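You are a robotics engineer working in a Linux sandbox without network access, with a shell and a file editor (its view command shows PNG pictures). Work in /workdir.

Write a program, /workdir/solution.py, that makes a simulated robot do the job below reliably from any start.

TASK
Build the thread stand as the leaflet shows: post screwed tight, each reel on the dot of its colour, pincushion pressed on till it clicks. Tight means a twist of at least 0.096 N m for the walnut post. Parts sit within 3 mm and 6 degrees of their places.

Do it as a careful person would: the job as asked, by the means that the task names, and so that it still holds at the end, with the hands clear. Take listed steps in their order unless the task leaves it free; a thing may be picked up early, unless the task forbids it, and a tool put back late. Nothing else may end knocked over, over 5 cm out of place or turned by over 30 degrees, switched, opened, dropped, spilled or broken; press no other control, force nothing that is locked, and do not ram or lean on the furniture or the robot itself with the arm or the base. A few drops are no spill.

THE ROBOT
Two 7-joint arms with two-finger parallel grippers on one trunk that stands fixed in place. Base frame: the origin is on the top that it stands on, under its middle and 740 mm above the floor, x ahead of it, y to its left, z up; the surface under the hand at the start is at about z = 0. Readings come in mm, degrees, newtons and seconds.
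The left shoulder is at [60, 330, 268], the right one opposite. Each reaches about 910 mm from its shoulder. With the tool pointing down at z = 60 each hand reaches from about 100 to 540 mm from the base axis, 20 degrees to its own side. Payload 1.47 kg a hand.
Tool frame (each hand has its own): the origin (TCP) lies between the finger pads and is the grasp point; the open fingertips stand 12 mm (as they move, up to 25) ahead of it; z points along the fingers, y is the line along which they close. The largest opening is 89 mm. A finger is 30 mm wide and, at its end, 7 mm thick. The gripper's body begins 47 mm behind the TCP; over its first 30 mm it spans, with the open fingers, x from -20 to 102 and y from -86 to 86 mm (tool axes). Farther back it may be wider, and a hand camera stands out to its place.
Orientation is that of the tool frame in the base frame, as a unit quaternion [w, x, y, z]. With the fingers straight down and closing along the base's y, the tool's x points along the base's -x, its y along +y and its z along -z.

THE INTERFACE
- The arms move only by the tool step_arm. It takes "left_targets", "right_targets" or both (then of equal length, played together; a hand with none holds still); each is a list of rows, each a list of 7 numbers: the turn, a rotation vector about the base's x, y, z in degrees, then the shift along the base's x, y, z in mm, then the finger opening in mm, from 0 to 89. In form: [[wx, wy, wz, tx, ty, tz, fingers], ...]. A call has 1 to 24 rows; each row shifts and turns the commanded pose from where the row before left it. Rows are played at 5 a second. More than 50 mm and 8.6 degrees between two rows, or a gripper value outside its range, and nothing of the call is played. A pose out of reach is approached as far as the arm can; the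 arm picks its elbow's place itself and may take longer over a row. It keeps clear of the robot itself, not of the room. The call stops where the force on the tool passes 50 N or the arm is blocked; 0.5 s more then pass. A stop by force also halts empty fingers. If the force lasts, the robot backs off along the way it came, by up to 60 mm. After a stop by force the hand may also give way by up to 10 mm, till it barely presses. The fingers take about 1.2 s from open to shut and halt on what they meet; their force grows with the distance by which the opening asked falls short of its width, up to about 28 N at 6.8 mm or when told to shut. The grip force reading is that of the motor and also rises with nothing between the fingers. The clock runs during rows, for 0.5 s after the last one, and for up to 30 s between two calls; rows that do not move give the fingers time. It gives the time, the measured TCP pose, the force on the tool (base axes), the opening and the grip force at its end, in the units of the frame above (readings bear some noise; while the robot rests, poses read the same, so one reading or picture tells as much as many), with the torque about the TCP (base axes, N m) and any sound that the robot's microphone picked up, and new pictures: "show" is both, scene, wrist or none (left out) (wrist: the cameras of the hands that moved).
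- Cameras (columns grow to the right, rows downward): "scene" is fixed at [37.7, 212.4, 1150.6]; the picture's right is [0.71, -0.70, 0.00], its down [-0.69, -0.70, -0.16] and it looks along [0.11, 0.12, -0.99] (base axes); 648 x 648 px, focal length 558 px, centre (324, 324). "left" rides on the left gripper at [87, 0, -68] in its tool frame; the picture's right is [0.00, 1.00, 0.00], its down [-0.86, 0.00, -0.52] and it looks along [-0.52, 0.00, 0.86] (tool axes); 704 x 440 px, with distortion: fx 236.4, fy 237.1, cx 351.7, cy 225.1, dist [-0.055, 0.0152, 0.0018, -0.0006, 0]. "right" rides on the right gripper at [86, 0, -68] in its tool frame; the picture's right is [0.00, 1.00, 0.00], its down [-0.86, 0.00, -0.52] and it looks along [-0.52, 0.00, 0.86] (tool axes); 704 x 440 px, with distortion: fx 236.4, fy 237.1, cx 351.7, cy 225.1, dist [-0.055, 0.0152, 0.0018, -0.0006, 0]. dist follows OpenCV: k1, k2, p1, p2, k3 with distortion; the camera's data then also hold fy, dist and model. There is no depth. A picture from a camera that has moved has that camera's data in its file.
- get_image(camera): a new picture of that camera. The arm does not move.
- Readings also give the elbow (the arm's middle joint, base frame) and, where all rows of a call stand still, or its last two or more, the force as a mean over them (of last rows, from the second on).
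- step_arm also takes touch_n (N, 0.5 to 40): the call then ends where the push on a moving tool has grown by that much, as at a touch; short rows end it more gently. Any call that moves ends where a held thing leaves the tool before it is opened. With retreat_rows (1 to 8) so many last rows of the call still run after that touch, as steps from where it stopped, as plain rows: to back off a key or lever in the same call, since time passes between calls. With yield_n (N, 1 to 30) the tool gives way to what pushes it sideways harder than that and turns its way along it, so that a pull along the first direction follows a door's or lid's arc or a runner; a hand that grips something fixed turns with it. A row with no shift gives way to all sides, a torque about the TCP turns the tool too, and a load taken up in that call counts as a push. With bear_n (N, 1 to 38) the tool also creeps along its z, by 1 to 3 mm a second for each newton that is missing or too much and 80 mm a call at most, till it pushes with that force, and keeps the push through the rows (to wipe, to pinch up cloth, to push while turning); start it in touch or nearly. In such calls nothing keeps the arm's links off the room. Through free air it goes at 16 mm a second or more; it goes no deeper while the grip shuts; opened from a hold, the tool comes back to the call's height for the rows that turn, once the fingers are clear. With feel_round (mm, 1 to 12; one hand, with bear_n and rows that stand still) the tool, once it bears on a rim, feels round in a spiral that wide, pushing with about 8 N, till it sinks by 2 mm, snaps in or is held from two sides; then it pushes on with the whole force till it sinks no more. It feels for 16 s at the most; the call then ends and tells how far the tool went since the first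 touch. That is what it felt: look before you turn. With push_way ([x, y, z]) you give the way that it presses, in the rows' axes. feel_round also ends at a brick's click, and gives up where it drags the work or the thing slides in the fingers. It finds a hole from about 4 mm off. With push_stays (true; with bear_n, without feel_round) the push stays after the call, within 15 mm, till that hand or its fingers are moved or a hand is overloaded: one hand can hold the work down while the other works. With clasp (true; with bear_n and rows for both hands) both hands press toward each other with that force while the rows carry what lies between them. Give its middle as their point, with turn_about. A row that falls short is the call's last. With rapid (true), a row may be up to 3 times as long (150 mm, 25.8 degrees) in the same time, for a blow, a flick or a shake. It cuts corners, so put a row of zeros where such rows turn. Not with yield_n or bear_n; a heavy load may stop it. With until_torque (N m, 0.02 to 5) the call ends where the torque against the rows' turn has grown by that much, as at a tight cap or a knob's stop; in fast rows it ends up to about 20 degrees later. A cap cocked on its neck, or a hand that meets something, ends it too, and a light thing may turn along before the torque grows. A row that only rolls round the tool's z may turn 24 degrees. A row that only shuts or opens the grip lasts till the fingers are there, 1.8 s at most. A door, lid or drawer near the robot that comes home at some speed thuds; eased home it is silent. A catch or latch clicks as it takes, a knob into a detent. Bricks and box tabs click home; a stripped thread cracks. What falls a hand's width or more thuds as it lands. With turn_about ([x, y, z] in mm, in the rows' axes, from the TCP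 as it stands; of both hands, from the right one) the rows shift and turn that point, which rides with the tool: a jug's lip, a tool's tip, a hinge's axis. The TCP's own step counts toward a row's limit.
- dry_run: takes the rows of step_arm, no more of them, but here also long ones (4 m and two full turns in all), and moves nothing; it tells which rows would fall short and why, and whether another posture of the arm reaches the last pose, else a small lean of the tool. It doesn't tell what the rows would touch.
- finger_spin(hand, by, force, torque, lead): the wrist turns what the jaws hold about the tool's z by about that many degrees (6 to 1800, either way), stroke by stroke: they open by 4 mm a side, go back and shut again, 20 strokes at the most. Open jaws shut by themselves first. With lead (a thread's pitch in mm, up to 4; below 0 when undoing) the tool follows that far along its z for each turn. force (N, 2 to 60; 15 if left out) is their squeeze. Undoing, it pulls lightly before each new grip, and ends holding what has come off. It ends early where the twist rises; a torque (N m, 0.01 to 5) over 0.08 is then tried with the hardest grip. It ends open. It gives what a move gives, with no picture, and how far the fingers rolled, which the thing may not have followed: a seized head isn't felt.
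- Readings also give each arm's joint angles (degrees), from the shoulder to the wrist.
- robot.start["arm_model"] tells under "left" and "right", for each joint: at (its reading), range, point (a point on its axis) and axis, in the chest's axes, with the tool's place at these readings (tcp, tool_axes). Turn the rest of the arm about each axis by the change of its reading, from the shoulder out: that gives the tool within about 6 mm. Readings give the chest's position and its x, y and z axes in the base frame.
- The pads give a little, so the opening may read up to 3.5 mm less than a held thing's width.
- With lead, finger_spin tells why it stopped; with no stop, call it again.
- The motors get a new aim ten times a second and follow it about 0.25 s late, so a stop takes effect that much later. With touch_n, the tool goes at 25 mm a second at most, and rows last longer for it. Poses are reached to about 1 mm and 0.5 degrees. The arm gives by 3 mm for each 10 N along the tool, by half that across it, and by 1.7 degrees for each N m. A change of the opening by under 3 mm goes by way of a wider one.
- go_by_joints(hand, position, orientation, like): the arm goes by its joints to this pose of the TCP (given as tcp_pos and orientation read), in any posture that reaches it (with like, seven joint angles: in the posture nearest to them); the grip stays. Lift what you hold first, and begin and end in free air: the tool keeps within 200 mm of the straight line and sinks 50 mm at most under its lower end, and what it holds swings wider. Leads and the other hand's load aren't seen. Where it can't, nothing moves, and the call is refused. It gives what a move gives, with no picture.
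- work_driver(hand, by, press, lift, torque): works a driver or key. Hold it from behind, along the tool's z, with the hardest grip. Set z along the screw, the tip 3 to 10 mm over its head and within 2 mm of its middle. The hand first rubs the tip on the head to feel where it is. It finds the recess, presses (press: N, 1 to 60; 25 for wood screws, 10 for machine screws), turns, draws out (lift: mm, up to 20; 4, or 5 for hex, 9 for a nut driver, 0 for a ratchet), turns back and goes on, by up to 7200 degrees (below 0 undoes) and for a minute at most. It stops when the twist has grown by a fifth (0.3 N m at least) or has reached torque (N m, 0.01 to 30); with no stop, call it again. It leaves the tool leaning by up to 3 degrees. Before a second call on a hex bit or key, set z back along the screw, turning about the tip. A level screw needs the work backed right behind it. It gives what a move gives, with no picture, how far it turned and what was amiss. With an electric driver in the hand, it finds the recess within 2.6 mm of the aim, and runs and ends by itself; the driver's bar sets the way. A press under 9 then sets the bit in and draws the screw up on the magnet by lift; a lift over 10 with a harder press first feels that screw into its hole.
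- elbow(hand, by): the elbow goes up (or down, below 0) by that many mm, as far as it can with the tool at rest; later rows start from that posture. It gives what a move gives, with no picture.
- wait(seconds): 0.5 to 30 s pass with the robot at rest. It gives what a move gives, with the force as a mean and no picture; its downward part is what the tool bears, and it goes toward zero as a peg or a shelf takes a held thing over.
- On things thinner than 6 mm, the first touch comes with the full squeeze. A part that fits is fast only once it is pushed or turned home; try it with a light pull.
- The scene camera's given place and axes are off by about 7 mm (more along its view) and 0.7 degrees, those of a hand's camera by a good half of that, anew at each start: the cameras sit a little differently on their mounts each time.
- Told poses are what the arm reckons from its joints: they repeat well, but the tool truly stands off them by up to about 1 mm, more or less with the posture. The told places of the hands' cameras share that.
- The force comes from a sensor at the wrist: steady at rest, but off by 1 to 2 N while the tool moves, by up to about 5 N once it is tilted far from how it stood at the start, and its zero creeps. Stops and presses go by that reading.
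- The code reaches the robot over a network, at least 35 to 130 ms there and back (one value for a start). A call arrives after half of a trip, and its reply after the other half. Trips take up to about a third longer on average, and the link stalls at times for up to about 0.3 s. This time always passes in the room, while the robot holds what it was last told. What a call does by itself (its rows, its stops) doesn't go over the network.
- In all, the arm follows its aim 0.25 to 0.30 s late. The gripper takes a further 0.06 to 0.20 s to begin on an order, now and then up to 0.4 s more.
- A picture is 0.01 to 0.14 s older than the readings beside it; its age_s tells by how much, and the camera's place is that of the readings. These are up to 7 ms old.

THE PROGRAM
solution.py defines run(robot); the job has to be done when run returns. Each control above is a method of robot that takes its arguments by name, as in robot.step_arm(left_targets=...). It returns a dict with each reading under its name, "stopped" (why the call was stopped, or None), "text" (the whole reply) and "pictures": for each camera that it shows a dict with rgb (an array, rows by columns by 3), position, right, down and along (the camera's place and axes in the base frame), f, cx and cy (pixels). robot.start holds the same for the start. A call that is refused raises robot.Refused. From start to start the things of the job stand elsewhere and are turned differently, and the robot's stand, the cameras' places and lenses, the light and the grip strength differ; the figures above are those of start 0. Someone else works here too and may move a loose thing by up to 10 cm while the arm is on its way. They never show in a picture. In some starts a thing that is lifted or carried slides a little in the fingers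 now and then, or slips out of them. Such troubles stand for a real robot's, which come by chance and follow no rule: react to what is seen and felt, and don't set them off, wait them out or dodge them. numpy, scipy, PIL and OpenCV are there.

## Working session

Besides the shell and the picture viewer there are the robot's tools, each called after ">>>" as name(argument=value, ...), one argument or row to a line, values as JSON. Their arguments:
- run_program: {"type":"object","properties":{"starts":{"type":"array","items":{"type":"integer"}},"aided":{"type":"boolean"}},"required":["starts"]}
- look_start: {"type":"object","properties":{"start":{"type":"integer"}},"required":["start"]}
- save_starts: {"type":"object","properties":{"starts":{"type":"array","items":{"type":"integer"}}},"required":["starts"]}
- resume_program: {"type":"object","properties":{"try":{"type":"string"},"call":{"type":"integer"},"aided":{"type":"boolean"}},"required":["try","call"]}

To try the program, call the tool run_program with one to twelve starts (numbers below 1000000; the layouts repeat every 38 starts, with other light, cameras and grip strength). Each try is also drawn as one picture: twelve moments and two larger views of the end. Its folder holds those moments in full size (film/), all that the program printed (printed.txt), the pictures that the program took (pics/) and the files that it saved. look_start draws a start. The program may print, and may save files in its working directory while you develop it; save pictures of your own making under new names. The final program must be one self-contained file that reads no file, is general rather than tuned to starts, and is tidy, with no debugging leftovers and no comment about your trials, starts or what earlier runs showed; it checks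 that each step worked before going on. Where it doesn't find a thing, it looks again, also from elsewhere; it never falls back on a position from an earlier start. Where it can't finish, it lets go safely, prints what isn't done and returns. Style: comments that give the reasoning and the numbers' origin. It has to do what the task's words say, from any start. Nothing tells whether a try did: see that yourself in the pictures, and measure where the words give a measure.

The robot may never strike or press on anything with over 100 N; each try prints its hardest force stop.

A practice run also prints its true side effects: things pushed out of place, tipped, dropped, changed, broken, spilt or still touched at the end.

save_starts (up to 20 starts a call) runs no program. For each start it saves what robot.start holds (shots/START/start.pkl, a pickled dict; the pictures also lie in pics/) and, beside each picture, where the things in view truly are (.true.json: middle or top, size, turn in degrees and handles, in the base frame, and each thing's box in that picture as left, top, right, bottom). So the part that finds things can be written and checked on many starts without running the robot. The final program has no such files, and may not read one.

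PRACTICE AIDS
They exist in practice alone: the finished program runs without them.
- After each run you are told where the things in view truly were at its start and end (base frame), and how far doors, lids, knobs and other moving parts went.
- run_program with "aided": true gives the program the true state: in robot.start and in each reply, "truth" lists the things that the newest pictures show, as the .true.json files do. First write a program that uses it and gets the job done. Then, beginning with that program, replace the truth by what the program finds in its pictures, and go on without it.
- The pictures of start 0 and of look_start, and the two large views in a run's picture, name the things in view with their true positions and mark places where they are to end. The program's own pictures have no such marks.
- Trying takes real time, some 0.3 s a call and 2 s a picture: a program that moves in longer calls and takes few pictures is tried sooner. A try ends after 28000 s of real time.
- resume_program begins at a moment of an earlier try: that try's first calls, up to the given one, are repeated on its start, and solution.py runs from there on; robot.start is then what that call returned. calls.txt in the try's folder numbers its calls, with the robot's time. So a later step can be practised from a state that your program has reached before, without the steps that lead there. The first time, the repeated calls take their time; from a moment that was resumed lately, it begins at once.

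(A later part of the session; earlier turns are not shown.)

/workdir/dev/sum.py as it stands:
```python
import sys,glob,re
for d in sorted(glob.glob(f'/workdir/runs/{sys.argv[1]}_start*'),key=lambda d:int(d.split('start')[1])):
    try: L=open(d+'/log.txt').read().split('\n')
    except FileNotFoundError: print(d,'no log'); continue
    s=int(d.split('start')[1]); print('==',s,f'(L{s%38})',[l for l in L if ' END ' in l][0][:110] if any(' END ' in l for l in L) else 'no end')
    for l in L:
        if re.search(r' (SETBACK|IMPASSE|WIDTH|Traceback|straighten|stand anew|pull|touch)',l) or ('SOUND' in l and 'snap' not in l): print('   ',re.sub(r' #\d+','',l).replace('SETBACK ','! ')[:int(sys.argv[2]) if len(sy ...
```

```bash
cd /workdir; python dev/sum.py 012 170; echo; cut -c1-190 runs/012_start5/log.txt | grep -v -E ' (reach|dry) ' | sed -n 1,230p
```

```text
== 2 (L2) 749s #506 v75 END [] cpu 133.21
== 5 (L5) 1526s #1115 v137 END [] cpu 224.69
    156s v17 ! the left arm finds no way
    181s v19 ! the foot did not come along
    383s v29 ! the green reel is not seen in the hand
    429s v33 ! the green reel is not seen in the hand
    470s v37 ! the green reel is not seen in the hand
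    507s v41 ! the green reel is not seen in the hand
    565s v47 feel [0.4 0.4 31.5] [0.3 -0.1 6.2] left joints allow a turn about the tool's z of: [240.0, -140.0] | the left tool went since the first touch: [1.5, 0.4, -20.0] 
    698s v69 ! the red reel is not seen in the hand
    742s v73 ! the red reel is not seen in the hand
    787s v78 ! the red reel is not held so that it can be put on
    826s v82 ! the red reel is not seen in the hand
    885s v87 feel [0.3 2.3 2.4] [-0.7 -0.5 5.1] left joints allow a turn about the tool's z of: [100.0, -310.0] | the left tool went since the first touch: [0.6, 3.0, -49.6] 
    1018s v94 ! the yellow reel is not held so that it can be put on
    1141s v100 WIDTH yellow reel 31.60 0.00 [444.7 -182.1 330.2] stopped in row 4 (right hand): the held thing left the tool; the commanded pose is now the
    1141s v100 SOUND heard: thud
    1146s v101 ! the yellow reel is not seen in the hand
    1364s v121 ! the thimble is not seen in the hand
    1417s v126 feel [-4.8 1.1 -2.0] [0.3 -0.6 6.9] left joints allow a turn about the tool's z of: [0.0, -110.0] | the left tool went since the first touch: [-4.7, 1.8, -15.3
    1470s v131 feel [-4.7 0.7 -13.1] [0.1 -0.3 7.4] left joints allow a turn about the tool's z of: [220.0, -170.0] | the left tool went since the first touch: [-4.7, 1.3, -1
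== 6 (L6) 760s #478 v75 END [] cpu 125.42
    742s v74 feel [-1.3 -0.1 0.2] [-2.9 0.1 2.7] left joints allow a turn about the tool's z of: [290.0, -120.0] | the left tool went since the first touch: [-0.4, 0.0, -0.7]
== 22 (L22) 543s #331 v66 END [] cpu 111.35
== 28 (L28) 766s #650 v65 END ['thimble', 'pincushion'] cpu 123.14
    662s v62 straighten the robot refused go_by_joints: it found no way there; nothing moved
    668s v63 ! the thimble is not where it was seen
    703s v64 straighten the robot refused go_by_joints: it found no way there; nothing moved
    734s v64 straighten the robot refused go_by_joints: it found no way there; nothing moved
    739s v65 ! the thimble is not where it was seen
    743s v65 straighten the robot refused go_by_joints: it found no way there; nothing moved
    743s v65 straighten the robot refused go_by_joints: it found no way there; nothing moved
    743s v65 ! the left arm finds no way up
    746s v65 straighten the robot refused go_by_joints: it found no way there; nothing moved
    746s v65 straighten the robot refused go_by_joints: it found no way there; nothing moved
    746s v65 ! the left arm finds no way up
    748s v65 straighten the robot refused go_by_joints: it found no way there; nothing moved
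    748s v65 straighten the robot refused go_by_joints: it found no way there; nothing moved
    748s v65 ! the left arm finds no way up
    750s v65 straighten the robot refused go_by_joints: it found no way there; nothing moved
    750s v65 straighten the robot refused go_by_joints: it found no way there; nothing moved
    750s v65 ! the left arm finds no way up
    752s v65 straighten the robot refused go_by_joints: it found no way there; nothing moved
    752s v65 straighten the robot refused go_by_joints: it found no way there; nothing moved
    752s v65 ! the left arm finds no way up
    755s v65 straighten the robot refused go_by_joints: it found no way there; nothing moved
    755s v65 straighten the robot refused go_by_joints: it found no way there; nothing moved
    755s v65 ! the left arm finds no way up
    757s v65 straighten the robot refused go_by_joints: it found no way there; nothing moved
    757s v65 straighten the robot refused go_by_joints: it found no way there; nothing moved
    757s v65 ! the left arm finds no way up
    759s v65 straighten the robot refused go_by_joints: it found no way there; nothing moved
    759s v65 straighten the robot refused go_by_joints: it found no way there; nothing moved
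    759s v65 ! the left arm finds no way up
    762s v65 straighten the robot refused go_by_joints: it found no way there; nothing moved
    762s v65 straighten the robot refused go_by_joints: it found no way there; nothing moved
    762s v65 ! the left arm finds no way up
    764s v65 straighten the robot refused go_by_joints: it found no way there; nothing moved
    764s v65 straighten the robot refused go_by_joints: it found no way there; nothing moved
    764s v65 ! the left arm finds no way up
    764s v65 IMPASSE a step failed 12 times
    766s v65 straighten the robot refused go_by_joints: it found no way there; nothing moved
    766s v65 straighten the robot refused go_by_joints: it found no way there; nothing moved
== 35 (L35) 659s #458 v65 END ['thimble', 'pincushion'] cpu 154.75
    615s v65 straighten the robot refused go_by_joints: it found no way there; nothing moved
    615s v65 straighten the robot refused go_by_joints: it found no way there; nothing moved
    615s v65 ! the right arm finds no way up
    620s v65 straighten the robot refused go_by_joints: it found no way there; nothing moved
    620s v65 straighten the robot refused go_by_joints: it found no way there; nothing moved
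    620s v65 ! the right arm finds no way up
    623s v65 straighten the robot refused go_by_joints: it found no way there; nothing moved
    623s v65 straighten the robot refused go_by_joints: it found no way there; nothing moved
    623s v65 ! the right arm finds no way up
    627s v65 straighten the robot refused go_by_joints: it found no way there; nothing moved
    627s v65 straighten the robot refused go_by_joints: it found no way there; nothing moved
    627s v65 ! the right arm finds no way up
    631s v65 straighten the robot refused go_by_joints: it found no way there; nothing moved
    631s v65 straighten the robot refused go_by_joints: it found no way there; nothing moved
    631s v65 ! the right arm finds no way up
    635s v65 straighten the robot refused go_by_joints: it found no way there; nothing moved
    635s v65 straighten the robot refused go_by_joints: it found no way there; nothing moved
    635s v65 ! the right arm finds no way up
    638s v65 straighten the robot refused go_by_joints: it found no way there; nothing moved
    638s v65 straighten the robot refused go_by_joints: it found no way there; nothing moved
    638s v65 ! the right arm finds no way up
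    642s v65 straighten the robot refused go_by_joints: it found no way there; nothing moved
    642s v65 straighten the robot refused go_by_joints: it found no way there; nothing moved
    642s v65 ! the right arm finds no way up
    646s v65 straighten the robot refused go_by_joints: it found no way there; nothing moved
    646s v65 straighten the robot refused go_by_joints: it found no way there; nothing moved
    646s v65 ! the right arm finds no way up
    650s v65 straighten the robot refused go_by_joints: it found no way there; nothing moved
    650s v65 straighten the robot refused go_by_joints: it found no way there; nothing moved
    650s v65 ! the right arm finds no way up
    654s v65 straighten the robot refused go_by_joints: it found no way there; nothing moved
    654s v65 straighten the robot refused go_by_joints: it found no way there; nothing moved
    654s v65 ! the right arm finds no way up
    658s v65 straighten the robot refused go_by_joints: it found no way there; nothing moved
    658s v65 straighten the robot refused go_by_joints: it found no way there; nothing moved
    658s v65 ! the right arm finds no way up
    658s v65 IMPASSE a step failed 12 times
    659s v65 straighten the robot refused go_by_joints: it found no way there; nothing moved
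    659s v65 straighten the robot refused go_by_joints: it found no way there; nothing moved

40s #40 v7 swings 125 90 [191.3 -246.4 -0.0]
91s #83 v17 cal right 5 0.89 [195.2 -249.6 0.0] [4.5 2.4 -6.5] [0.2 -0.1 -0.1]
115s #98 v17 cal left 0 0.81 [197.9 -251.6 0.0] [-1.0 -0.4 -4.4] [-0.2 0.2 -0.1]
115s #98 v17 found tier 0.85 [181.7 -420.5 20.4] 0.00 [0.0 0.0 0.0 0.0]
115s #98 v17 found pincushion 0.83 [65.1 -652.0 22.4] 0.00 [0.0 0.0 0.0 0.0]
115s #98 v17 found post 0.65 [152.0 -625.2 64.3] 0.00 [0.0 0.0 0.0 0.0]
115s #98 v17 found green reel 1.06 [273.1 -46.3 21.2] 0.00 [-6.8 25.4 6.8 -25.4]
115s #98 v17 found blue reel 0.96 [156.2 109.8 30.1] 0.00 [35.2 2.7 -35.2 -2.7]
115s #98 v17 found red reel 0.83 [53.6 106.5 21.9] 0.00 [8.1 -21.0 -8.1 21.0]
115s #98 v17 found thimble 0.69 [291.3 -108.2 9.4] 0.00 [0.0 0.0 0.0 0.0]
115s #98 v17 found thimble 0.68 [234.7 28.8 10.4] 0.00 [0.0 0.0 0.0 0.0]
150s #117 v17 drag left r596 th-76 roll121 t-10 [39.5 14.4 0.0] 154.95
156s #124 v17 SETBACK the left arm finds no way
160s #133 v17 drag left r599 th-76 roll76 t-10 [39.5 14.4 0.0] 154.95
168s #142 v18 stand foot 0.80 [0.2 4.6 -0.2] [-0.1 -0.2 0.1]
174s #145 v18 grip foot 7.50 [0.4 -3.2 -0.7]
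177s #146 v18 dragged [33.7 12.3 0.2] [-5.7 -3.0 0.6] 
181s #149 v19 stand foot 0.81 [-0.3 2.6 0.4] [-0.2 -0.3 0.8]
181s #149 v19 SETBACK the foot did not come along
197s #158 v19 plan post right True 16.00 0.73 r310 th-72 roll72 t-10
201s #161 v20 examine post 0.75 0.68 [152.5 -625.0 63.6] 0.00
203s #163 v21 examine post 0.76 0.69 [152.6 -625.0 64.0] 0.00
208s #165 v21 grip post 22.80 [-0.0 0.5 0.1]
211s #168 v21 mount post r199 th29 roll-29 t-10
215s #171 v22 grasp post 0.77 0.77 22.80 [1.2 0.4 -0.6] [-0.2 -0.0 0.0]
215s #171 v22 stand foot 0.88 [-2.4 -2.0 0.0] [0.1 0.1 0.1]
219s #174 v23 grasp post 0.74 0.74 22.80 [0.2 -0.4 0.0] [0.1 -0.0 -0.5]
219s #174 v23 stand foot 0.84 [0.0 -0.1 0.3] [0.1 -0.1 0.0]
221s #176 v23 aim [0.2 0.1 8.7] [0.1 0.2 0.1]
223s #177 v23 slide post [-0.4 -0.0 -0.2] [-0.3 -0.1 0.4] 22.80 stopped in row 7 (right hand): the force
227s #180 v24 stand foot 0.85 [0.0 0.1 -0.1] [0.1 0.0 0.0]
227s #180 v24 sits post 0.59 [0.2 -0.2 0.3] [0.0 0.0 -0.0]
250s #193 v25 stand foot 0.81 [4.5 -0.5 0.5] [-0.2 0.1 -0.3]
250s #193 v25 sits post 0.55 [-0.1 0.4 -0.2] [0.0 -0.0 -0.0]
306s #196 v25 spin [-4.5 -0.4 -2.5] fingers rolled: 900.0 | strokes: 6
352s #197 v25 spin [-5.1 0.2 -4.2] fingers rolled: 530.0 | strokes: 5 | stopped: the twist at the wrist rose to the torque asked for
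356s #200 v26 stand foot 0.83 [-4.6 -4.4 0.7] [-0.0 -0.2 0.1]
356s #200 v26 sits post 0.67 [-0.1 -0.2 0.2] [0.0 0.0 -0.0]
366s #214 v26 plan green reel left True 16.00 0.59 r240 th-66 roll66 t-0
371s #217 v27 examine green reel 0.91 0.84 [159.6 111.9 30.7] 0.00
371s #217 v27 tint [23.8 5.5 -23.8 -5.5]
371s #217 v27 neighbour yellow reel 0.65
371s #217 v27 neighbour thimble 0.68
372s #219 v28 examine green reel 0.88 0.79 [159.5 111.9 30.7] 0.00
372s #219 v28 tint [22.3 6.1 -22.3 -6.1]
377s #221 v28 grip green reel 30.90 [0.3 -0.3 0.0]
380s #224 v28 mount green reel r636 th-71 roll31 t-0
383s #227 v29 grasp green reel 0.27 0.27 30.90 [-0.2 -0.7 0.1] [0.0 -0.0 -0.0]
383s #227 v29 SETBACK the green reel is not seen in the hand
386s #230 v29 set down green reel r446 th-46 roll-94 t-0 [369.7 9.8 48.9]
390s #233 v30 grasp green reel 0.21 0.21 30.90 [1.2 -1.0 0.1] [-0.0 0.0 0.0]
396s #234 v30 set [0.4 -0.1 1.5] [0.5 0.0 -0.2] stopped in row 21 (left hand): the force
412s #245 v30 plan green reel left True 16.00 0.59 r446 th-46 roll76 t0
416s #248 v31 examine green reel 0.89 0.82 [373.5 15.0 20.3] 0.00
416s #248 v31 tint [18.0 6.1 -18.0 -6.1]
416s #248 v31 neighbour blue reel 0.76
418s #250 v32 examine green reel 0.81 0.68 [374.1 15.2 22.4] 0.00
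418s #250 v32 tint [19.8 6.1 -19.8 -6.1]
422s #252 v32 grip green reel 31.60 [0.2 -0.4 0.2]
424s #255 v32 mount green reel r636 th-71 roll31 t-0
429s #258 v33 grasp green reel 0.26 0.26 31.60 [-0.2 -0.9 -0.3] [0.0 -0.0 -0.0]
429s #258 v33 SETBACK the green reel is not seen in the hand
432s #261 v33 set down green reel r446 th-46 roll-94 t0 [369.7 9.8 48.6]
436s #264 v34 grasp green reel 0.27 0.27 31.60 [0.7 -1.3 0.1] [0.0 0.0 0.0]
442s #265 v34 set [0.8 -0.6 1.2] [0.3 -0.4 0.3] stopped in row 21 (left hand): the force
455s #276 v34 plan green reel left True 16.00 0.59 r447 th-46 roll76 t0
458s #279 v35 examine green reel 0.89 0.82 [372.9 14.2 20.7] 0.00
458s #279 v35 tint [17.0 6.2 -17.0 -6.2]
458s #279 v35 neighbour blue reel 0.76
460s #281 v36 examine green reel 0.81 0.67 [373.4 14.3 22.6] 0.00
460s #281 v36 tint [19.1 6.4 -19.1 -6.4]
464s #283 v36 grip green reel 32.00 [0.5 -0.3 -0.0]
466s #286 v36 mount green reel r636 th-71 roll31 t-0
470s #289 v37 grasp green reel 0.26 0.26 32.00 [-0.1 -0.9 -0.4] [0.0 -0.0 -0.0]
470s #289 v37 SETBACK the green reel is not seen in the hand
473s #294 v37 set down green reel r446 th-46 roll86 t-0 [369.9 9.9 48.5]
477s #297 v38 grasp green reel 0.50 0.50 32.00 [-0.2 -2.2 -0.5] [0.0 -0.0 0.0]
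481s #299 v38 set [0.7 -0.0 1.3] [0.1 0.0 0.3] stopped in row 10 (left hand): the force
484s #303 v38 plan green reel left True 16.00 0.59 r443 th-46 roll-104 t-10
495s #307 v39 examine green reel 0.84 0.84 [370.5 4.3 20.8] 0.00
495s #307 v39 tint [21.9 4.4 -21.9 -4.4]
495s #307 v39 neighbour thimble 0.09
495s #307 v39 found thimble 0.73 [235.5 22.2 11.1] 0.00 [0.0 0.0 0.0 0.0]
497s #309 v40 examine green reel 0.86 0.75 [370.4 4.0 21.1] 0.00
497s #309 v40 tint [26.9 3.9 -26.9 -3.9]
500s #311 v40 grip green reel 30.90 [0.5 -0.5 0.1]
502s #314 v40 mount green reel r638 th-71 roll51 t-10
507s #317 v41 grasp green reel 0.26 0.26 30.90 [-0.1 -0.9 -0.7] [0.0 -0.0 -0.0]
507s #317 v41 SETBACK the green reel is not seen in the hand
510s #320 v41 set down green reel r566 th-55 roll-105 t-10 [387.5 -130.9 44.6]
515s #323 v42 grasp green reel 0.25 0.25 30.90 [1.3 -1.1 0.4] [0.0 -0.0 0.0]
521s #324 v42 set [0.1 -0.8 -1.9] [0.8 -0.5 0.6] stopped in row 23 (left hand): the force
524s #328 v42 plan green reel left True 16.00 0.59 r566 th-55 roll-110 t-10
528s #331 v43 examine green reel 0.91 0.84 [389.8 -135.7 20.2] 0.00
528s #331 v43 tint [25.8 3.2 -25.8 -3.2]
528s #331 v43 neighbour blue reel 0.60
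528s #331 v43 neighbour thimble 0.22
528s #331 v43 found thimble 0.67 [290.6 -114.5 10.7] 0.00 [0.0 0.0 0.0 0.0]
531s #333 v44 examine green reel 0.89 0.81 [388.2 -136.2 22.3] 0.00
531s #333 v44 tint [28.7 3.6 -28.7 -3.6]
534s #335 v44 grip green reel 31.30 [0.5 -0.5 0.1]
537s #338 v44 mount green reel r637 th-71 roll51 t-10
542s #341 v45 grasp green reel 0.21 0.38 31.30 [-2.8 -1.9 1.4] [-1.2 10.8 11.3]
542s #341 v45 stand foot 0.79 [3.9 6.4 -0.3] [-0.2 0.0 0.1]
542s #342 v45 mount green reel r633 th-71 roll61 t-21
544s #345 v46 grasp green reel 0.36 0.36 31.30 [1.7 -0.9 -0.2] [-0.0 -0.0 0.0]
544s #345 v46 stand foot 0.83 [-0.4 0.2 -0.8] [-0.2 -0.2 -0.1]
550s #348 v47 grasp green reel 0.37 0.37 31.30 [1.0 0.1 -0.4] [0.0 -0.0 -0.8]
550s #348 v47 stand foot 0.84 [-0.2 -0.3 -0.5] [-0.2 -0.3 0.1]
552s #350 v47 aim [-0.0 -0.1 51.5] [-0.2 -0.2 0.3]
554s #351 v47 slide green reel [1.6 -0.2 51.0] [0.8 -0.4 -0.2] 31.30 stopped in row 4 (left hand): the force 
555s #352 v47 slide green reel [-1.5 -0.0 52.0] [0.9 -0.2 0.6] 31.30 stopped in row 4 (left hand): the force 
565s #353 v47 feel [0.4 0.4 31.5] [0.3 -0.1 6.2] left joints allow a turn about the tool's z of: [240.0, -140.0] | the left tool went since the first touch: [1.5, 0.4, -20.0] | stopped in ro
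566s #354 v47 slide green reel [-0.5 -0.5 30.8] [-0.3 -0.8 -0.3] 31.30 stopped in row 4 (left hand): the force 
570s #357 v48 stand foot 0.84 [0.5 -0.3 -0.7] [-0.2 -0.1 0.1]
570s #357 v48 sits green reel 0.77 [1.6 0.2 1.3] [0.0 0.0 -0.3]
570s #359 v48 plan blue reel left True 16.00 0.59 r434 th-60 roll60 t-10
576s #362 v49 examine blue reel 0.85 0.78 [274.6 -45.0 19.6] 0.00
576s #362 v49 tint [-5.4 25.0 5.4 -25.0]
576s #362 v49 neighbour thimble 0.26
576s #362 v49 found thimble 0.70 [294.3 -107.1 10.4] 0.00 [0.0 0.0 0.0 0.0]
576s #362 v49 neighbour thimble -0.02
576s #362 v49 found thimble 0.57 [238.5 30.1 10.6] 0.00 [0.0 0.0 0.0 0.0]
580s #364 v50 examine blue reel 0.82 0.73 [275.6 -45.2 21.4] 0.00
580s #364 v50 tint [-4.6 27.5 4.6 -27.5]
584s #366 v50 grip blue reel 31.30 [0.3 -0.4 0.1]
586s #369 v50 mount blue reel r566 th-68 roll78 t-10
589s #372 v51 grasp blue reel 0.23 0.43 31.30 [-0.5 -1.9 -7.9] [0.1 0.6 -0.6]
589s #372 v51 stand foot 0.82 [-0.8 -0.1 -0.3] [0.0 0.1 0.1]
594s #375 v52 grasp blue reel 0.00 0.34 31.30 [-0.8 -0.2 -4.1] [0.0 0.4 -0.3]
594s #375 v52 stand foot 0.81 [-0.5 0.1 0.0] [-0.1 -0.0 -0.2]
596s #377 v52 aim [0.1 0.1 51.8] [0.1 0.1 0.3]
604s #379 v52 slide blue reel [0.3 -0.3 -2.8] [1.2 1.5 2.2] 31.30 
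606s #382 v53 stand foot 0.80 [-0.1 -0.3 -0.4] [-0.0 0.0 0.0]
606s #382 v53 sits blue reel 0.74 [0.8 -0.2 1.9] [0.0 0.0 -2.3]
655s #431 v66 found red reel 0.80 [240.4 -118.7 21.6] 0.00 [-42.9 -6.9 42.9 6.9]
684s #446 v66 plan red reel left True 16.00 0.64 r483 th-68 roll-67 t10
688s #449 v67 examine red reel 0.78 0.71 [242.5 -123.4 21.1] 0.00
688s #449 v67 tint [-32.6 -3.7 32.6 3.7]
688s #449 v67 neighbour thimble 0.60
690s #451 v68 examine red reel 0.77 0.70 [242.3 -123.5 22.1] 0.00
690s #451 v68 tint [-33.7 -3.9 33.7 3.9]
694s #453 v68 grip red reel 30.90 [0.2 -0.3 0.2]
696s #456 v68 mount red reel r544 th-76 roll-14 t10
698s #459 v69 grasp red reel 0.26 0.26 30.90 [0.1 -0.9 0.1] [-0.0 0.0 0.0]
698s #459 v69 SETBACK the red reel is not seen in the hand
702s #464 v69 set down red reel r433 th-52 roll52 t10 [327.7 -10.0 44.0]
705s #467 v70 grasp red reel 0.23 0.23 30.90 [0.7 -0.4 -0.3] [-0.0 0.0 -0.0]
711s #468 v70 set [0.1 -0.4 -1.0] [0.4 -0.4 0.6] stopped in row 23 (left hand): the force
722s #477 v70 plan red reel left True 16.00 0.64 r435 th-51 roll81 t-10
726s #480 v71 examine red reel 0.83 0.76 [325.5 -7.3 20.5] 0.00
726s #480 v71 tint [-34.3 -2.4 34.3 2.4]
726s #480 v71 neighbour thimble 0.42
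728s #482 v72 examine red reel 0.79 0.69 [325.7 -7.0 21.4] 0.00
728s #482 v72 tint [-38.5 -2.5 38.5 2.5]
732s #484 v72 grip red reel 30.90 [0.1 -0.3 -0.1]
734s #487 v72 mount red reel r545 th-76 roll-114 t-10
742s #491 v73 grasp red reel 0.21 0.21 30.90 [0.6 -0.9 0.5] [0.0 -0.0 0.0]
742s #491 v73 SETBACK the red reel is not seen in the hand
745s #494 v73 set down red reel r500 th-94 roll-106 t-10 [28.0 -169.3 43.9]
747s #497 v74 grasp red reel 0.20 0.20 30.90 [-0.2 -0.4 1.0] [0.0 0.0 0.0]
753s #498 v74 set [-0.4 -0.1 -1.5] [0.4 -0.4 0.4] stopped in row 23 (left hand): the force
767s #507 v74 plan red reel left True 16.00 0.64 r501 th-94 roll-101 t-10
772s #510 v75 examine red reel 0.84 0.77 [29.5 -173.9 19.3] 0.00
772s #510 v75 tint [-43.3 -5.0 43.3 5.0]
773s #512 v76 examine red reel 0.82 0.74 [28.0 -173.6 21.4] 0.00
773s #512 v76 tint [-50.3 -7.9 50.3 7.9]
777s #514 v76 grip red reel 31.30 [0.0 -0.3 0.4]
779s #517 v76 mount red reel r545 th-76 roll-114 t-10
782s #520 v77 grasp red reel 0.15 0.32 30.90 [-1.6 -2.1 -6.3] [-0.4 10.6 3.9]
782s #520 v77 stand foot 0.79 [-3.4 -6.7 -0.2] [-0.0 0.0 -0.2]
787s #523 v78 grasp red reel 0.00 0.33 30.90 [-3.0 -0.4 -0.5] [-1.1 23.0 5.4]
787s #523 v78 stand foot 0.81 [-0.1 0.4 -0.3] [0.0 0.1 0.0]
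787s #523 v78 SETBACK the red reel is not held so that it can be put on
792s #526 v78 set down red reel r499 th-94 roll-86 t-28 [23.2 -167.5 53.6]
795s #529 v79 grasp red reel 0.00 0.31 30.90 [4.2 -0.5 1.8] [-0.9 -14.3 -9.1]
799s #531 v79 set [-0.6 -0.3 4.6] [-0.2 -0.5 0.3] stopped in row 7 (left hand): the force 
812s #543 v79 plan red reel left True 16.00 0.63 r502 th-93 roll-42 t0
815s #546 v80 examine red reel 0.78 0.78 [49.1 -168.9 19.2] 0.00
815s #546 v80 tint [-43.8 -6.6 43.8 6.6]
817s #548 v81 examine red reel 0.79 0.68 [49.3 -169.1 19.7] 0.00
817s #548 v81 tint [-44.8 -6.5 44.8 6.5]
820s #550 v81 grip red reel 32.00 [-0.1 -0.5 0.1]
823s #553 v81 mount red reel r551 th-76 roll-114 t0
826s #556 v82 grasp red reel 0.29 0.29 31.30 [-0.1 -0.3 0.9] [0.0 -0.0 0.0]
826s #556 v82 SETBACK the red reel is not seen in the hand
828s #559 v82 set down red reel r434 th-52 roll52 t0 [330.0 -10.0 48.8]
835s #563 v83 grasp red reel 0.32 0.32 31.30 [0.5 -1.6 -0.1] [0.0 -0.0 0.0]
840s #565 v83 set [0.1 -0.3 -1.8] [-0.5 -0.3 0.7] stopped in row 12 (left hand): the force
843s #569 v83 plan red reel left True 16.00 0.63 r433 th-51 roll81 t-10
849s #572 v84 examine red reel 0.85 0.78 [329.5 -7.8 19.5] 0.00
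849s #572 v84 tint [-39.7 -3.4 39.7 3.4]
849s #572 v84 neighbour thimble 0.45
851s #574 v85 examine red reel 0.80 0.68 [330.4 -7.4 21.5] 0.00
851s #574 v85 tint [-41.1 -2.9 41.1 2.9]
855s #576 v85 grip red reel 31.30 [-0.1 -0.3 0.3]
857s #579 v85 mount red reel r550 th-76 roll-114 t-10
865s #583 v86 grasp red reel 0.20 0.32 31.30 [1.0 -1.6 1.3] [0.0 -0.7 0.4]
865s #583 v86 stand foot 0.77 [0.2 -0.1 -0.0] [0.0 0.1 0.1]
870s #586 v87 grasp red reel 0.36 0.36 31.30 [-0.3 -0.4 0.2] [0.0 0.0 0.0]
870s #586 v87 stand foot 0.86 [0.0 -0.1 0.4] [0.1 0.0 -0.2]
872s #588 v87 aim [-0.1 0.0 51.8] [-0.1 -0.2 0.3]
874s #589 v87 slide red reel [0.2 -0.2 51.7] [0.0 -0.3 0.6] 31.30 stopped in row 4 (left hand): the force 
875s #590 v87 slide red reel [-0.0 -0.4 51.7] [0.0 -0.4 0.7] 31.30 stopped in row 4 (left hand): the force 
885s #591 v87 feel [0.3 2.3 2.4] [-0.7 -0.5 5.1] left joints allow a turn about the tool's z of: [100.0, -310.0] | the left tool went since the first touch: [0.6, 3.0, -49.6] | stopped in ro
886s #592 v87 slide red reel [-0.2 0.0 2.2] [0.2 -0.4 0.8] 31.30 stopped in row 4 (left hand): the force 
889s #595 v88 stand foot 0.81 [0.5 0.2 -0.0] [0.1 -0.0 0.0]
889s #595 v88 sits red reel 0.84 [-0.2 -0.0 1.7] [0.0 -0.0 4.4]
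920s #608 v88 plan yellow reel right False 16.00 0.86 r436 th91 roll-31 t0
923s #611 v89 examine yellow reel 0.74 0.67 [53.5 106.4 21.5] 0.00
923s #611 v89 tint [5.8 -12.3 -5.8 12.3]
924s #613 v90 examine yellow reel 0.71 0.62 [53.7 106.6 22.6] 0.00
924s #613 v90 tint [5.5 -8.9 -5.5 8.9]
928s #615 v90 grip yellow reel 31.30 [-0.8 0.4 0.2]
930s #618 v90 set down yellow reel r514 th63 roll-63 t0 [289.7 130.0 44.2]
933s #621 v91 grasp yellow reel 0.64 0.64 31.30 [-0.3 0.5 0.1] [-0.0 0.0 -0.0]
937s #623 v91 set [0.4 0.3 2.0] [-1.0 0.3 0.2] stopped in row 9 (right hand): the force
968s #668 v91 plan yellow reel left True 16.00 1.90 None
994s #681 v91 plan yellow reel right True 16.00 4.90 r511 th64 roll-64 t40
999s #684 v92 examine yellow reel 0.90 0.83 [289.9 130.1 21.3] 0.00
999s #684 v92 tint [2.3 -4.8 -2.3 4.8]
1001s #686 v93 examine yellow reel 0.84 0.72 [289.5 130.0 23.2] 0.00
1001s #686 v93 tint [1.1 -3.6 -1.1 3.6]
1004s #688 v93 grip yellow reel 31.30 [-1.1 0.2 -0.0]
1006s #691 v93 mount yellow reel r149 th20 roll110 t40
1018s #700 v94 grasp yellow reel 0.28 0.43 30.90 [0.5 0.7 3.1] [-0.7 13.0 6.2]
1018s #700 v94 stand foot 0.67 [2.1 5.0 1.0] [0.1 -0.1 -0.0]
1018s #700 v94 SETBACK the yellow reel is not held so that it can be put on
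1021s #703 v94 set down yellow reel r428 th44 roll16 t27 [367.6 -32.8 40.6]
1025s #706 v95 grasp yellow reel 0.35 0.70 30.90 [3.2 0.5 -2.8] [0.0 -8.5 4.3]
```

```bash
cd /workdir; cut -c1-220 runs/012_start28/log.txt | awk '$1+0>=640 && $1+0<=744' | head -60; echo ....; cut -c1-220 runs/012_start35/log.txt | awk '$1+0>=585 && $1+0<=616' | head -40; ls runs/012_start28 runs/012_start28/film
```

```text
643s #451 v61 grasp thimble 0.68 0.68 18.70 [-0.8 0.2 0.1] [-0.0 0.0 -0.0]
643s #451 v61 stand tier 0.80 [-0.2 -0.3 -0.2] [-0.1 0.1 0.0]
645s #453 v61 aim [-0.4 0.5 18.2] [0.1 -0.1 -0.3]
648s #454 v61 slide thimble [1.0 -0.4 2.4] [0.2 0.1 1.7] 18.70 stopped in row 12 (left hand): the force
651s #457 v62 stand tier 0.74 [-0.5 0.2 0.0] [0.0 0.1 0.7]
651s #457 v62 sits thimble 0.67 [-0.3 -1.0 0.3] [0.0 0.0 -0.0]
658s #460 v62 dry left hand would fall short: row 9 (row 9: the arm would meet the robot's body; short by 24.0 mm and 1.0 degrees; no clear posture reaches the last pose from here)
662s #463 v62 straighten the robot refused go_by_joints: it found no way there; nothing moved
662s #464 v62 dry left hand would fall short: row 1 (row 1: the arm would meet the robot's body; short by 11.0 mm and 8.0 degrees; another posture of the arm reaches the last pose)
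662s #464 v62 reach False r487 th-100 roll100 t-28
662s #465 v62 dry left hand would fall short: row 1 (row 1: the arm would meet the robot's body; short by 15.0 mm and 7.0 degrees; another posture of the arm reaches the last pose)
662s #465 v62 reach False r490 th-101 roll-79 t-28
662s #466 v62 reach True r401 th-43 roll103 t-28
662s #467 v62 dry left hand would fall short: row 1 (row 1: the arm would meet the robot's body; short by 15.0 mm and 7.0 degrees; another posture of the arm reaches the last pose)
662s #467 v62 reach False r430 th-103 roll49 t-28
662s #468 v62 reach True r400 th-45 roll-115 t-28
662s #469 v62 reach True r485 th-98 roll-82 t60
662s #470 v62 reach True r430 th-103 roll-131 t28
662s #470 v62 plan thimble left False 16.00 15.26 r430 th-103 roll-131 t28
668s #473 v63 examine thimble 0.07 -0.04 [-39.3 -83.9 8.2] 96.32
668s #473 v63 SETBACK the thimble is not where it was seen
674s #478 v64 dry left hand would fall short: row 4 (row 4: the arm would meet the robot's body; short by 0.0 mm and 5.0 degrees; another posture of the arm reaches the last pose)
674s #479 v64 dry left hand would fall short: row 5 (row 5: the arm would meet the robot's body; short by 0.0 mm and 6.0 degrees; another posture of the arm reaches the last pose)
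674s #480 v64 dry left hand would fall short: row 4 (row 4: the arm would meet the robot's body; short by 0.0 mm and 8.0 degrees; another posture of the arm reaches the last pose)
674s #481 v64 dry left hand would fall short: row 4 (row 4: the arm would meet the robot's body; short by 0.0 mm and 7.0 degrees; no clear posture reaches the last pose from here; it does 
674s #481 v64 found thimble 0.46 [-90.7 -10.5 8.5] 98.75 [0.0 0.0 0.0 0.0]
703s #492 v64 straighten the robot refused go_by_joints: it found no way there; nothing moved
703s #493 v64 dry right hand would fall short: row 2 (row 2: the arm would meet the robot's body; short by 11.0 mm and 2.0 degrees; another posture of the arm reaches the last pose)
703s #493 v64 reach False r215 th120 roll40 t-28
703s #494 v64 dry right hand would fall short: row 3 (row 3: the arm would meet the robot's body; short by 28.0 mm and 8.0 degrees; another posture of the arm reaches the last pose)
703s #494 v64 reach False r210 th121 roll59 t-28
703s #495 v64 reach True r487 th102 roll18 t-28
703s #496 v64 dry right hand would fall short: row 2 (row 2: the arm would meet the robot's body; short by 9.0 mm and 4.0 degrees; another posture of the arm reaches the last pose)
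703s #496 v64 reach False r346 th118 roll-68 t60
703s #497 v64 reach True r484 th102 roll38 t-28
703s #498 v64 reach True r200 th87 roll-87 t-28
703s #499 v64 reach True r207 th88 roll-68 t-28
703s #500 v64 dry right hand would fall short: row 5 (row 5: the arm would meet the robot's body; short by 1.0 mm and 7.0 degrees; another posture of the arm reaches the last pose)
703s #500 v64 reach False r473 th103 roll-103 t60
703s #501 v64 dry right hand would fall short: row 3 (row 3: the arm would meet the robot's body; short by 2.0 mm and 4.0 degrees; another posture of the arm reaches the last pose)
703s #501 v64 reach False r538 th101 roll-61 t74
703s #502 v64 dry right hand would fall short: row 2 (row 2: the arm would meet the robot's body; short by 33.0 mm and 7.0 degrees; another posture of the arm reaches the last pose)
703s #502 v64 reach False r191 th122 roll-62 t60
703s #503 v64 dry right hand would fall short: row 3 (row 3: the arm would meet the robot's body; short by 23.0 mm and 7.0 degrees; another posture of the arm reaches the last pose)
703s #503 v64 reach False r193 th111 roll69 t60
703s #504 v64 dry right hand would fall short: row 2 (row 2: the arm would meet the robot's body; short by 23.0 mm and 7.0 degrees; another posture of the arm reaches the last pose)
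703s #504 v64 reach False r189 th98 roll-58 t60
703s #505 v64 dry right hand would fall short: row 3 (row 3: the arm would meet the robot's body; short by 17.0 mm and 3.0 degrees; another posture of the arm reaches the last pose)
703s #505 v64 reach False r193 th87 roll73 t60
703s #506 v64 dry right hand would fall short: row 3 (row 3: the arm would meet the robot's body; short by 0.0 mm and 4.0 degrees; another posture of the arm reaches the last pose)
703s #506 v64 reach False r466 th104 roll-84 t74
703s #507 v64 reach True r455 th79 roll61 t74
703s #508 v64 dry right hand would fall short: row 7 (row 7: the arm would meet the robot's body; short by 5.0 mm and 4.0 degrees; another posture of the arm reaches the last pose)
703s #508 v64 reach False r349 th117 roll113 t-10
703s #509 v64 reach True r453 th89 roll71 t74
703s #510 v64 dry right hand would fall short: row 4 (row 4: the arm would meet the robot's body; short by 2.0 mm and 4.0 degrees; another posture of the arm reaches the last pose)
703s #510 v64 reach False r544 th102 roll-82 t74
703s #511 v64 reach True r261 th5 roll55 t74
703s #512 v64 dry right hand would fall short: row 4 (row 4: the arm would meet the robot's body; short by 1.0 mm and 8.0 degrees; another posture of the arm reaches the last pose)
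703s #512 v64 reach False r466 th104 roll-84 t60
....
592s #336 v62 dry right hand would fall short: row 4 (row 4: the arm would meet the robot's body; short by 9.0 mm and 2.0 degrees; another posture of the arm reaches the last pose)
592s #336 v62 reach False r164 th118 roll22 t-28
592s #337 v62 dry right hand would fall short: row 4 (row 4: the arm would meet the robot's body; short by 7.0 mm and 1.0 degrees; another posture of the arm reaches the last pose)
592s #337 v62 reach False r162 th118 roll42 t-28
592s #338 v62 reach True r157 th52 roll-32 t-28
592s #339 v62 reach True r126 th86 roll-11 t-28
592s #339 v62 plan thimble right False 16.00 1.96 r126 th86 roll-11 t-28
595s #342 v63 examine thimble 0.63 0.56 [67.0 -211.5 9.7] 0.00
597s #344 v64 examine thimble 0.57 0.45 [66.9 -210.9 10.4] 0.00
600s #346 v64 grip thimble 18.80 [0.5 0.4 -0.2]
602s #349 v64 reach True r164 th118 roll22 t-28
602s #349 v64 set down thimble r164 th118 roll22 t-28 [-16.2 -184.8 32.2]
605s #352 v65 grasp thimble 0.84 0.84 18.80 [1.1 -0.1 0.2] [0.0 -0.0 -0.0]
609s #354 v65 set [0.0 0.2 -0.2] [0.2 0.7 0.3] stopped in row 11 (right hand): the forc
612s #357 v65 dry right hand would fall short: row 9 (row 9: the arm would meet the robot's body; short by 35.0 mm and 7.0 degrees; no clear posture reaches the last pose from here; it doe
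612s #358 v65 dry right hand would fall short: row 6 (row 6: the arm would meet the robot's body; short by 6.0 mm and 1.0 degrees; no clear posture reaches the last pose from here; it does
612s #359 v65 dry right hand would fall short: row 6 (row 6: the arm would meet the robot's body; short by 18.0 mm and 2.0 degrees; no clear posture reaches the last pose from here; it doe
612s #360 v65 dry right hand would fall short: row 6 (row 6: the arm would meet the robot's body; short by 26.0 mm and 3.0 degrees; no clear posture reaches the last pose from here; it doe
615s #362 v65 straighten the robot refused go_by_joints: it found no way there; nothing moved
615s #363 v65 straighten the robot refused go_by_joints: it found no way there; nothing moved
615s #363 v65 SETBACK the right arm finds no way up
616s #365 v65 dry right hand would fall short: row 5 (row 5: the arm would meet the robot's body; short by 35.0 mm and 7.0 degrees; no clear posture reaches the last pose from here; it doe
616s #366 v65 dry right hand would fall short: row 7 (row 7: the arm would meet the robot's body; short by 12.0 mm and 2.0 degrees; no clear posture reaches the last pose from here; it doe
616s #367 v65 dry right hand would fall short: row 6 (row 6: the arm would meet the robot's body; short by 38.0 mm and 7.0 degrees; no clear posture reaches the last pose from here; it doe
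616s #368 v65 dry right hand would fall short: row 5 (row 5: the arm would meet the robot's body; short by 35.0 mm and 7.0 degrees; no clear posture reaches the last pose from here; it doe
runs/012_start28:
calls.txt
film
film.png
log.txt
pics
printed.txt
rec.pkl
solution.py

runs/012_start28/film:
00_0s.png
01_28s.png
02_51s.png
03_74s.png
04_98s.png
05_125s.png
06_192s.png
07_324s.png
08_403s.png
09_511s.png
10_632s.png
11_766s.png
```

```bash
cd /workdir; cut -c1-190 runs/012_start5/log.txt | grep -v -E ' (reach|dry) ' | sed -n '231,400p' | grep -v -E 'tint|neighbour' | cut -c1-150; cat runs/012_start5/printed.txt | tail -30 | cut -c1-400
```

```text
1029s #708 v95 set [0.1 -0.3 -0.3] [-1.1 0.1 0.1] stopped in row 11 (right hand): the forc
1059s #726 v95 plan yellow reel left True 16.00 1.67 None
1066s #733 v95 plan yellow reel left False 16.00 0.25 r477 th-50 roll-100 t0
1070s #736 v96 examine yellow reel 0.82 0.75 [368.8 -40.3 20.1] 0.00
1070s #736 v96 found thimble 0.70 [291.7 -114.4 10.5] 0.00 [0.0 0.0 0.0 0.0]
1070s #736 v96 found thimble 0.71 [237.2 19.3 18.2] 0.00 [0.0 0.0 0.0 0.0]
1073s #738 v97 examine yellow reel 0.82 0.75 [367.9 -40.9 21.9] 0.00
1076s #740 v97 grip yellow reel 30.90 [0.0 -0.1 0.1]
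1078s #743 v97 set down yellow reel r490 th-51 roll-109 t-0 [369.3 -50.3 44.9]
1080s #746 v98 grasp yellow reel 0.23 0.23 30.90 [1.2 -1.1 -0.1] [0.0 0.0 -0.0]
1085s #747 v98 set [-0.2 -0.4 0.8] [-0.2 0.4 0.1] stopped in row 22 (left hand): the force
1100s #786 v98 plan yellow reel left True 16.00 1.67 None
1124s #799 v98 plan yellow reel right True 16.00 4.86 r411 th43 roll-43 t40
1127s #802 v99 examine yellow reel 0.94 0.87 [370.4 -49.2 21.3] 0.00
1129s #804 v100 examine yellow reel 0.94 0.86 [370.3 -49.3 21.8] 0.00
1133s #806 v100 grip yellow reel 31.60 [-0.4 0.2 0.1]
1135s #810 v100 mount yellow reel r149 th21 roll89 t40
1141s #815 v100 WIDTH yellow reel 31.60 0.00 [444.7 -182.1 330.2] stopped in row 4 (right hand): the held thing left the tool; the commanded pose is n
1141s #815 v100 SOUND heard: thud
1146s #819 v101 grasp yellow reel 0.00 0.00 0.00 [0.9 -0.3 -0.0] [0.0 0.0 0.0]
1146s #819 v101 SETBACK the yellow reel is not seen in the hand
1165s #834 v105 stand foot 0.83 [-1.0 0.1 0.0] [0.1 -0.1 0.2]
1165s #834 v105 on pin yellow reel 0.19 [4.9 3.8 -2.5]
1165s #834 v105 found yellow reel 0.74 [379.0 -158.2 16.6] 90.32 [14.3 -20.8 -14.3 20.8]
1165s #836 v105 plan yellow reel right False 16.00 0.86 r361 th29 roll106 t-28
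1178s #839 v106 examine yellow reel 0.74 0.67 [378.2 -158.5 16.5] 90.09
1180s #841 v107 examine yellow reel 0.77 0.72 [378.1 -158.4 16.7] 90.02
1184s #843 v107 grip yellow reel 30.90 [-0.6 0.2 0.1]
1186s #846 v107 set down yellow reel r377 th33 roll-53 t60 [375.7 -124.8 26.8]
1194s #849 v108 grasp yellow reel 0.72 0.72 30.90 [-1.6 0.4 0.8] [-0.0 -0.0 0.0]
1197s #851 v108 set [0.3 0.3 1.2] [-0.5 0.4 0.7] stopped in row 10 (right hand): the forc
1231s #896 v108 plan yellow reel left True 16.00 2.73 None
1254s #908 v108 plan yellow reel right True 16.00 4.86 r382 th32 roll-47 t40
1257s #911 v109 examine yellow reel 0.95 0.88 [390.8 -129.3 21.0] 0.00
1259s #913 v110 examine yellow reel 0.91 0.81 [390.8 -129.4 21.4] 0.00
1262s #915 v110 grip yellow reel 31.30 [-0.7 0.1 0.2]
1265s #918 v110 mount yellow reel r151 th22 roll108 t40
1272s #921 v111 grasp yellow reel 0.82 0.82 31.30 [1.1 0.8 0.6] [-0.0 0.0 -0.0]
1272s #921 v111 stand foot 0.75 [1.6 -0.5 0.8] [0.0 -0.1 0.0]
1277s #924 v112 grasp yellow reel 0.89 0.89 31.30 [-0.5 0.2 0.3] [-0.0 -0.0 -0.0]
1277s #924 v112 stand foot 0.85 [-0.1 0.0 1.1] [0.0 -0.1 -0.1]
1279s #926 v112 aim [0.0 -0.2 51.9] [0.1 0.1 0.0]
1286s #928 v112 slide yellow reel [0.1 -0.2 1.1] [-0.6 0.1 0.2] 31.30 stopped in row 5 (right hand): the force
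1288s #931 v113 stand foot 0.86 [0.2 0.0 0.8] [0.1 -0.2 -0.0]
1288s #931 v113 sits yellow reel 0.73 [0.1 0.1 -0.0] [0.0 0.0 0.0]
1302s #939 v113 plan tier right True 16.00 1.55 r157 th-36 roll6 t-18
1305s #942 v114 examine tier 0.88 0.81 [181.7 -419.5 20.4] 0.00
1307s #944 v115 examine tier 0.88 0.82 [181.8 -419.7 21.0] 0.00
1311s #946 v115 grip tier 24.10 [-0.8 0.2 -0.2]
1313s #949 v115 mount tier r198 th28 roll-57 t-18
1316s #952 v116 grasp tier 0.72 0.72 24.10 [0.1 0.2 0.0] [-0.0 0.0 -0.0]
1316s #952 v116 stand foot 0.84 [-1.4 0.4 -0.5] [0.1 0.1 0.1]
1318s #955 v117 grasp tier 0.70 0.70 24.10 [-0.4 -0.4 -0.0] [-0.0 0.0 -0.1]
1318s #955 v117 stand foot 0.81 [0.2 0.4 -0.2] [0.1 0.1 0.1]
1320s #957 v117 aim [0.1 -0.4 40.1] [-0.1 -0.2 0.0]
1326s #958 v117 slide tier [0.1 -0.1 0.2] [-1.1 0.1 0.2] 24.10 stopped in row 23 (right hand): the forc
1329s #961 v118 stand foot 0.78 [-0.2 0.2 -0.3] [0.1 0.2 0.1]
1329s #961 v118 sits tier 0.70 [-0.0 0.3 0.0] [0.0 -0.0 0.4]
1351s #985 v118 plan thimble left True 16.00 0.93 r498 th-62 roll-13 t10
1354s #988 v119 examine thimble 0.67 0.60 [296.1 -111.7 10.7] 0.00
1356s #990 v120 examine thimble 0.68 0.61 [296.3 -111.6 11.9] 0.00
1359s #992 v120 grip thimble 18.40 [0.2 -0.3 -0.0]
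1362s #995 v120 mount thimble r626 th-74 roll-26 t10
1364s #998 v121 grasp thimble 0.23 0.23 18.40 [0.1 -0.6 -0.2] [-0.0 -0.0 0.0]
1364s #998 v121 SETBACK the thimble is not seen in the hand
1367s #1001 v121 set down thimble r544 th-58 roll98 t10 [347.8 -131.9 34.1]
1372s #1004 v122 grasp thimble 0.74 0.74 18.00 [1.0 -1.7 0.1] [0.0 -0.0 -0.0]
1376s #1006 v122 set [1.1 -0.2 1.4] [0.1 -0.5 0.3] stopped in row 10 (left hand): the force
1379s #1021 v122 plan thimble left True 16.00 0.93 r541 th-58 roll-47 t10
1387s #1024 v123 examine thimble 0.65 0.65 [351.9 -135.1 10.6] 0.00
1389s #1026 v124 examine thimble 0.73 0.66 [351.9 -135.5 12.4] 0.00
1392s #1028 v124 grip thimble 18.40 [-0.1 -0.4 0.2]
1395s #1031 v124 mount thimble r626 th-74 roll-26 t10
1397s #1034 v125 grasp thimble 0.36 0.36 18.40 [0.3 -0.2 0.0] [-0.0 -0.0 0.0]
1397s #1034 v125 stand tier 0.60 [3.2 -3.3 1.1] [0.1 0.1 -0.3]
1400s #1037 v126 grasp thimble 0.33 0.33 18.40 [0.3 -0.0 -0.1] [-0.0 -0.0 0.0]
1400s #1037 v126 stand tier 0.54 [-0.2 0.2 1.4] [-0.0 0.0 -0.2]
1403s #1039 v126 aim [-0.0 -0.5 17.1] [-0.0 0.0 -0.2]
1405s #1040 v126 slide thimble [0.5 0.4 13.7] [0.1 0.2 0.3] 18.40 stopped in row 7 (left hand): the force 
1406s #1041 v126 slide thimble [-0.4 -0.3 13.6] [0.2 -0.2 0.8] 18.40 stopped in row 4 (left hand): the force 
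1417s #1042 v126 feel [-4.8 1.1 -2.0] [0.3 -0.6 6.9] left joints allow a turn about the tool's z of: [0.0, -110.0] | the left tool went since the firs
1418s #1043 v126 slide thimble [0.0 0.0 -2.1] [0.1 -0.3 1.8] 18.00 
1421s #1046 v127 stand tier 0.57 [0.2 -0.1 1.2] [-0.0 0.0 -0.5]
1421s #1046 v127 sits thimble 0.52 [-1.3 1.1 -0.0] [0.0 0.0 -0.0]
1429s #1054 v127 plan thimble left True 16.00 0.93 r358 th-60 roll60 t-0
1433s #1057 v128 examine thimble 0.62 0.62 [238.3 29.8 9.8] 0.00
1435s #1059 v129 examine thimble 0.68 0.59 [238.3 30.0 11.4] 0.00
1438s #1061 v129 grip thimble 18.40 [0.4 -0.5 0.2]
1440s #1064 v129 mount thimble r554 th-72 roll2 t0
1443s #1067 v130 grasp thimble 0.28 0.44 18.40 [6.5 -1.2 -10.8] [-0.3 -12.9 -2.5]
1443s #1067 v130 stand tier 0.66 [1.0 1.6 0.8] [0.0 0.1 -0.2]
1446s #1070 v131 grasp thimble 0.47 0.47 18.40 [-0.0 -0.3 -0.1] [-0.0 -0.0 0.0]
1446s #1070 v131 stand tier 0.68 [-0.0 0.3 1.6] [-0.0 0.1 0.2]
1448s #1072 v131 aim [-0.0 0.8 17.4] [-0.1 -0.0 0.0]
1451s #1073 v131 slide thimble [-0.1 -0.6 3.9] [0.0 -0.3 0.9] 18.40 stopped in row 11 (left hand): the force
1452s #1074 v131 slide thimble [0.1 -0.2 3.9] [0.1 0.0 1.0] 18.40 stopped in row 4 (left hand): the force 
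1470s #1075 v131 feel [-4.7 0.7 -13.1] [0.1 -0.3 7.4] left joints allow a turn about the tool's z of: [220.0, -170.0] | the left tool went since the f
1472s #1076 v131 slide thimble [0.1 0.3 -3.5] [0.4 -0.6 0.0] 18.00 
1475s #1079 v132 stand tier 0.66 [0.2 -1.1 1.2] [-0.0 0.1 -0.1]
1475s #1079 v132 sits thimble 0.56 [-2.3 0.6 -0.1] [0.0 0.0 0.0]
1489s #1087 v132 plan pincushion right True 16.00 0.29 r322 th-89 roll89 t0
1493s #1090 v133 examine pincushion 0.92 0.85 [65.0 -652.2 21.2] 0.00
1494s #1092 v134 examine pincushion 0.91 0.85 [65.4 -652.5 22.5] 0.00
1499s #1094 v134 grip pincushion 44.90 [-0.4 0.4 0.1]
1501s #1097 v134 mount pincushion r198 th28 roll-28 t0
1506s #1100 v135 grasp pincushion 0.83 0.83 44.90 [0.2 0.3 0.2] [0.0 0.0 0.0]
1506s #1100 v135 stand tier 0.65 [-4.2 2.0 0.5] [0.0 0.1 -2.9]
1508s #1103 v136 grasp pincushion 0.75 0.75 44.90 [0.3 -0.1 -0.5] [-0.0 0.0 0.0]
1508s #1103 v136 stand tier 0.64 [-0.6 0.3 0.2] [0.1 0.1 -0.0]
1510s #1105 v136 aim [0.3 0.2 15.3] [-0.0 0.2 -0.1]
1512s #1106 v136 slide pincushion [-0.1 -0.1 11.6] [-0.8 0.4 -1.0] 44.90 stopped in row 6 (right hand): the force
1514s #1107 v136 SOUND heard: snap
1514s #1107 v136 slide pincushion [-0.7 0.3 0.9] [-1.2 0.0 -1.4] 44.90 stopped in row 9 (right hand): the force
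1518s #1110 v137 stand tier 0.90 [0.4 0.1 -0.0] [0.0 0.1 0.0]
1518s #1110 v137 sits pincushion 0.83 [-2.0 -0.4 -1.0] [0.0 0.0 -3.1]
1526s #1115 v137 END [] cpu 224.69
the left arm finds no way; trying again
the foot did not come along; trying again
the green reel is not seen in the hand; trying again
the green reel is not seen in the hand; trying again
the green reel is not seen in the hand; trying again
the green reel is not seen in the hand; trying again
the red reel is not seen in the hand; trying again
the red reel is not seen in the hand; trying again
the red reel is not held so that it can be put on; trying again
the red reel is not seen in the hand; trying again
the yellow reel is not held so that it can be put on; trying again
the yellow reel is not seen in the hand; trying again
the thimble is not seen in the hand; trying again
The thread stand is built.
```

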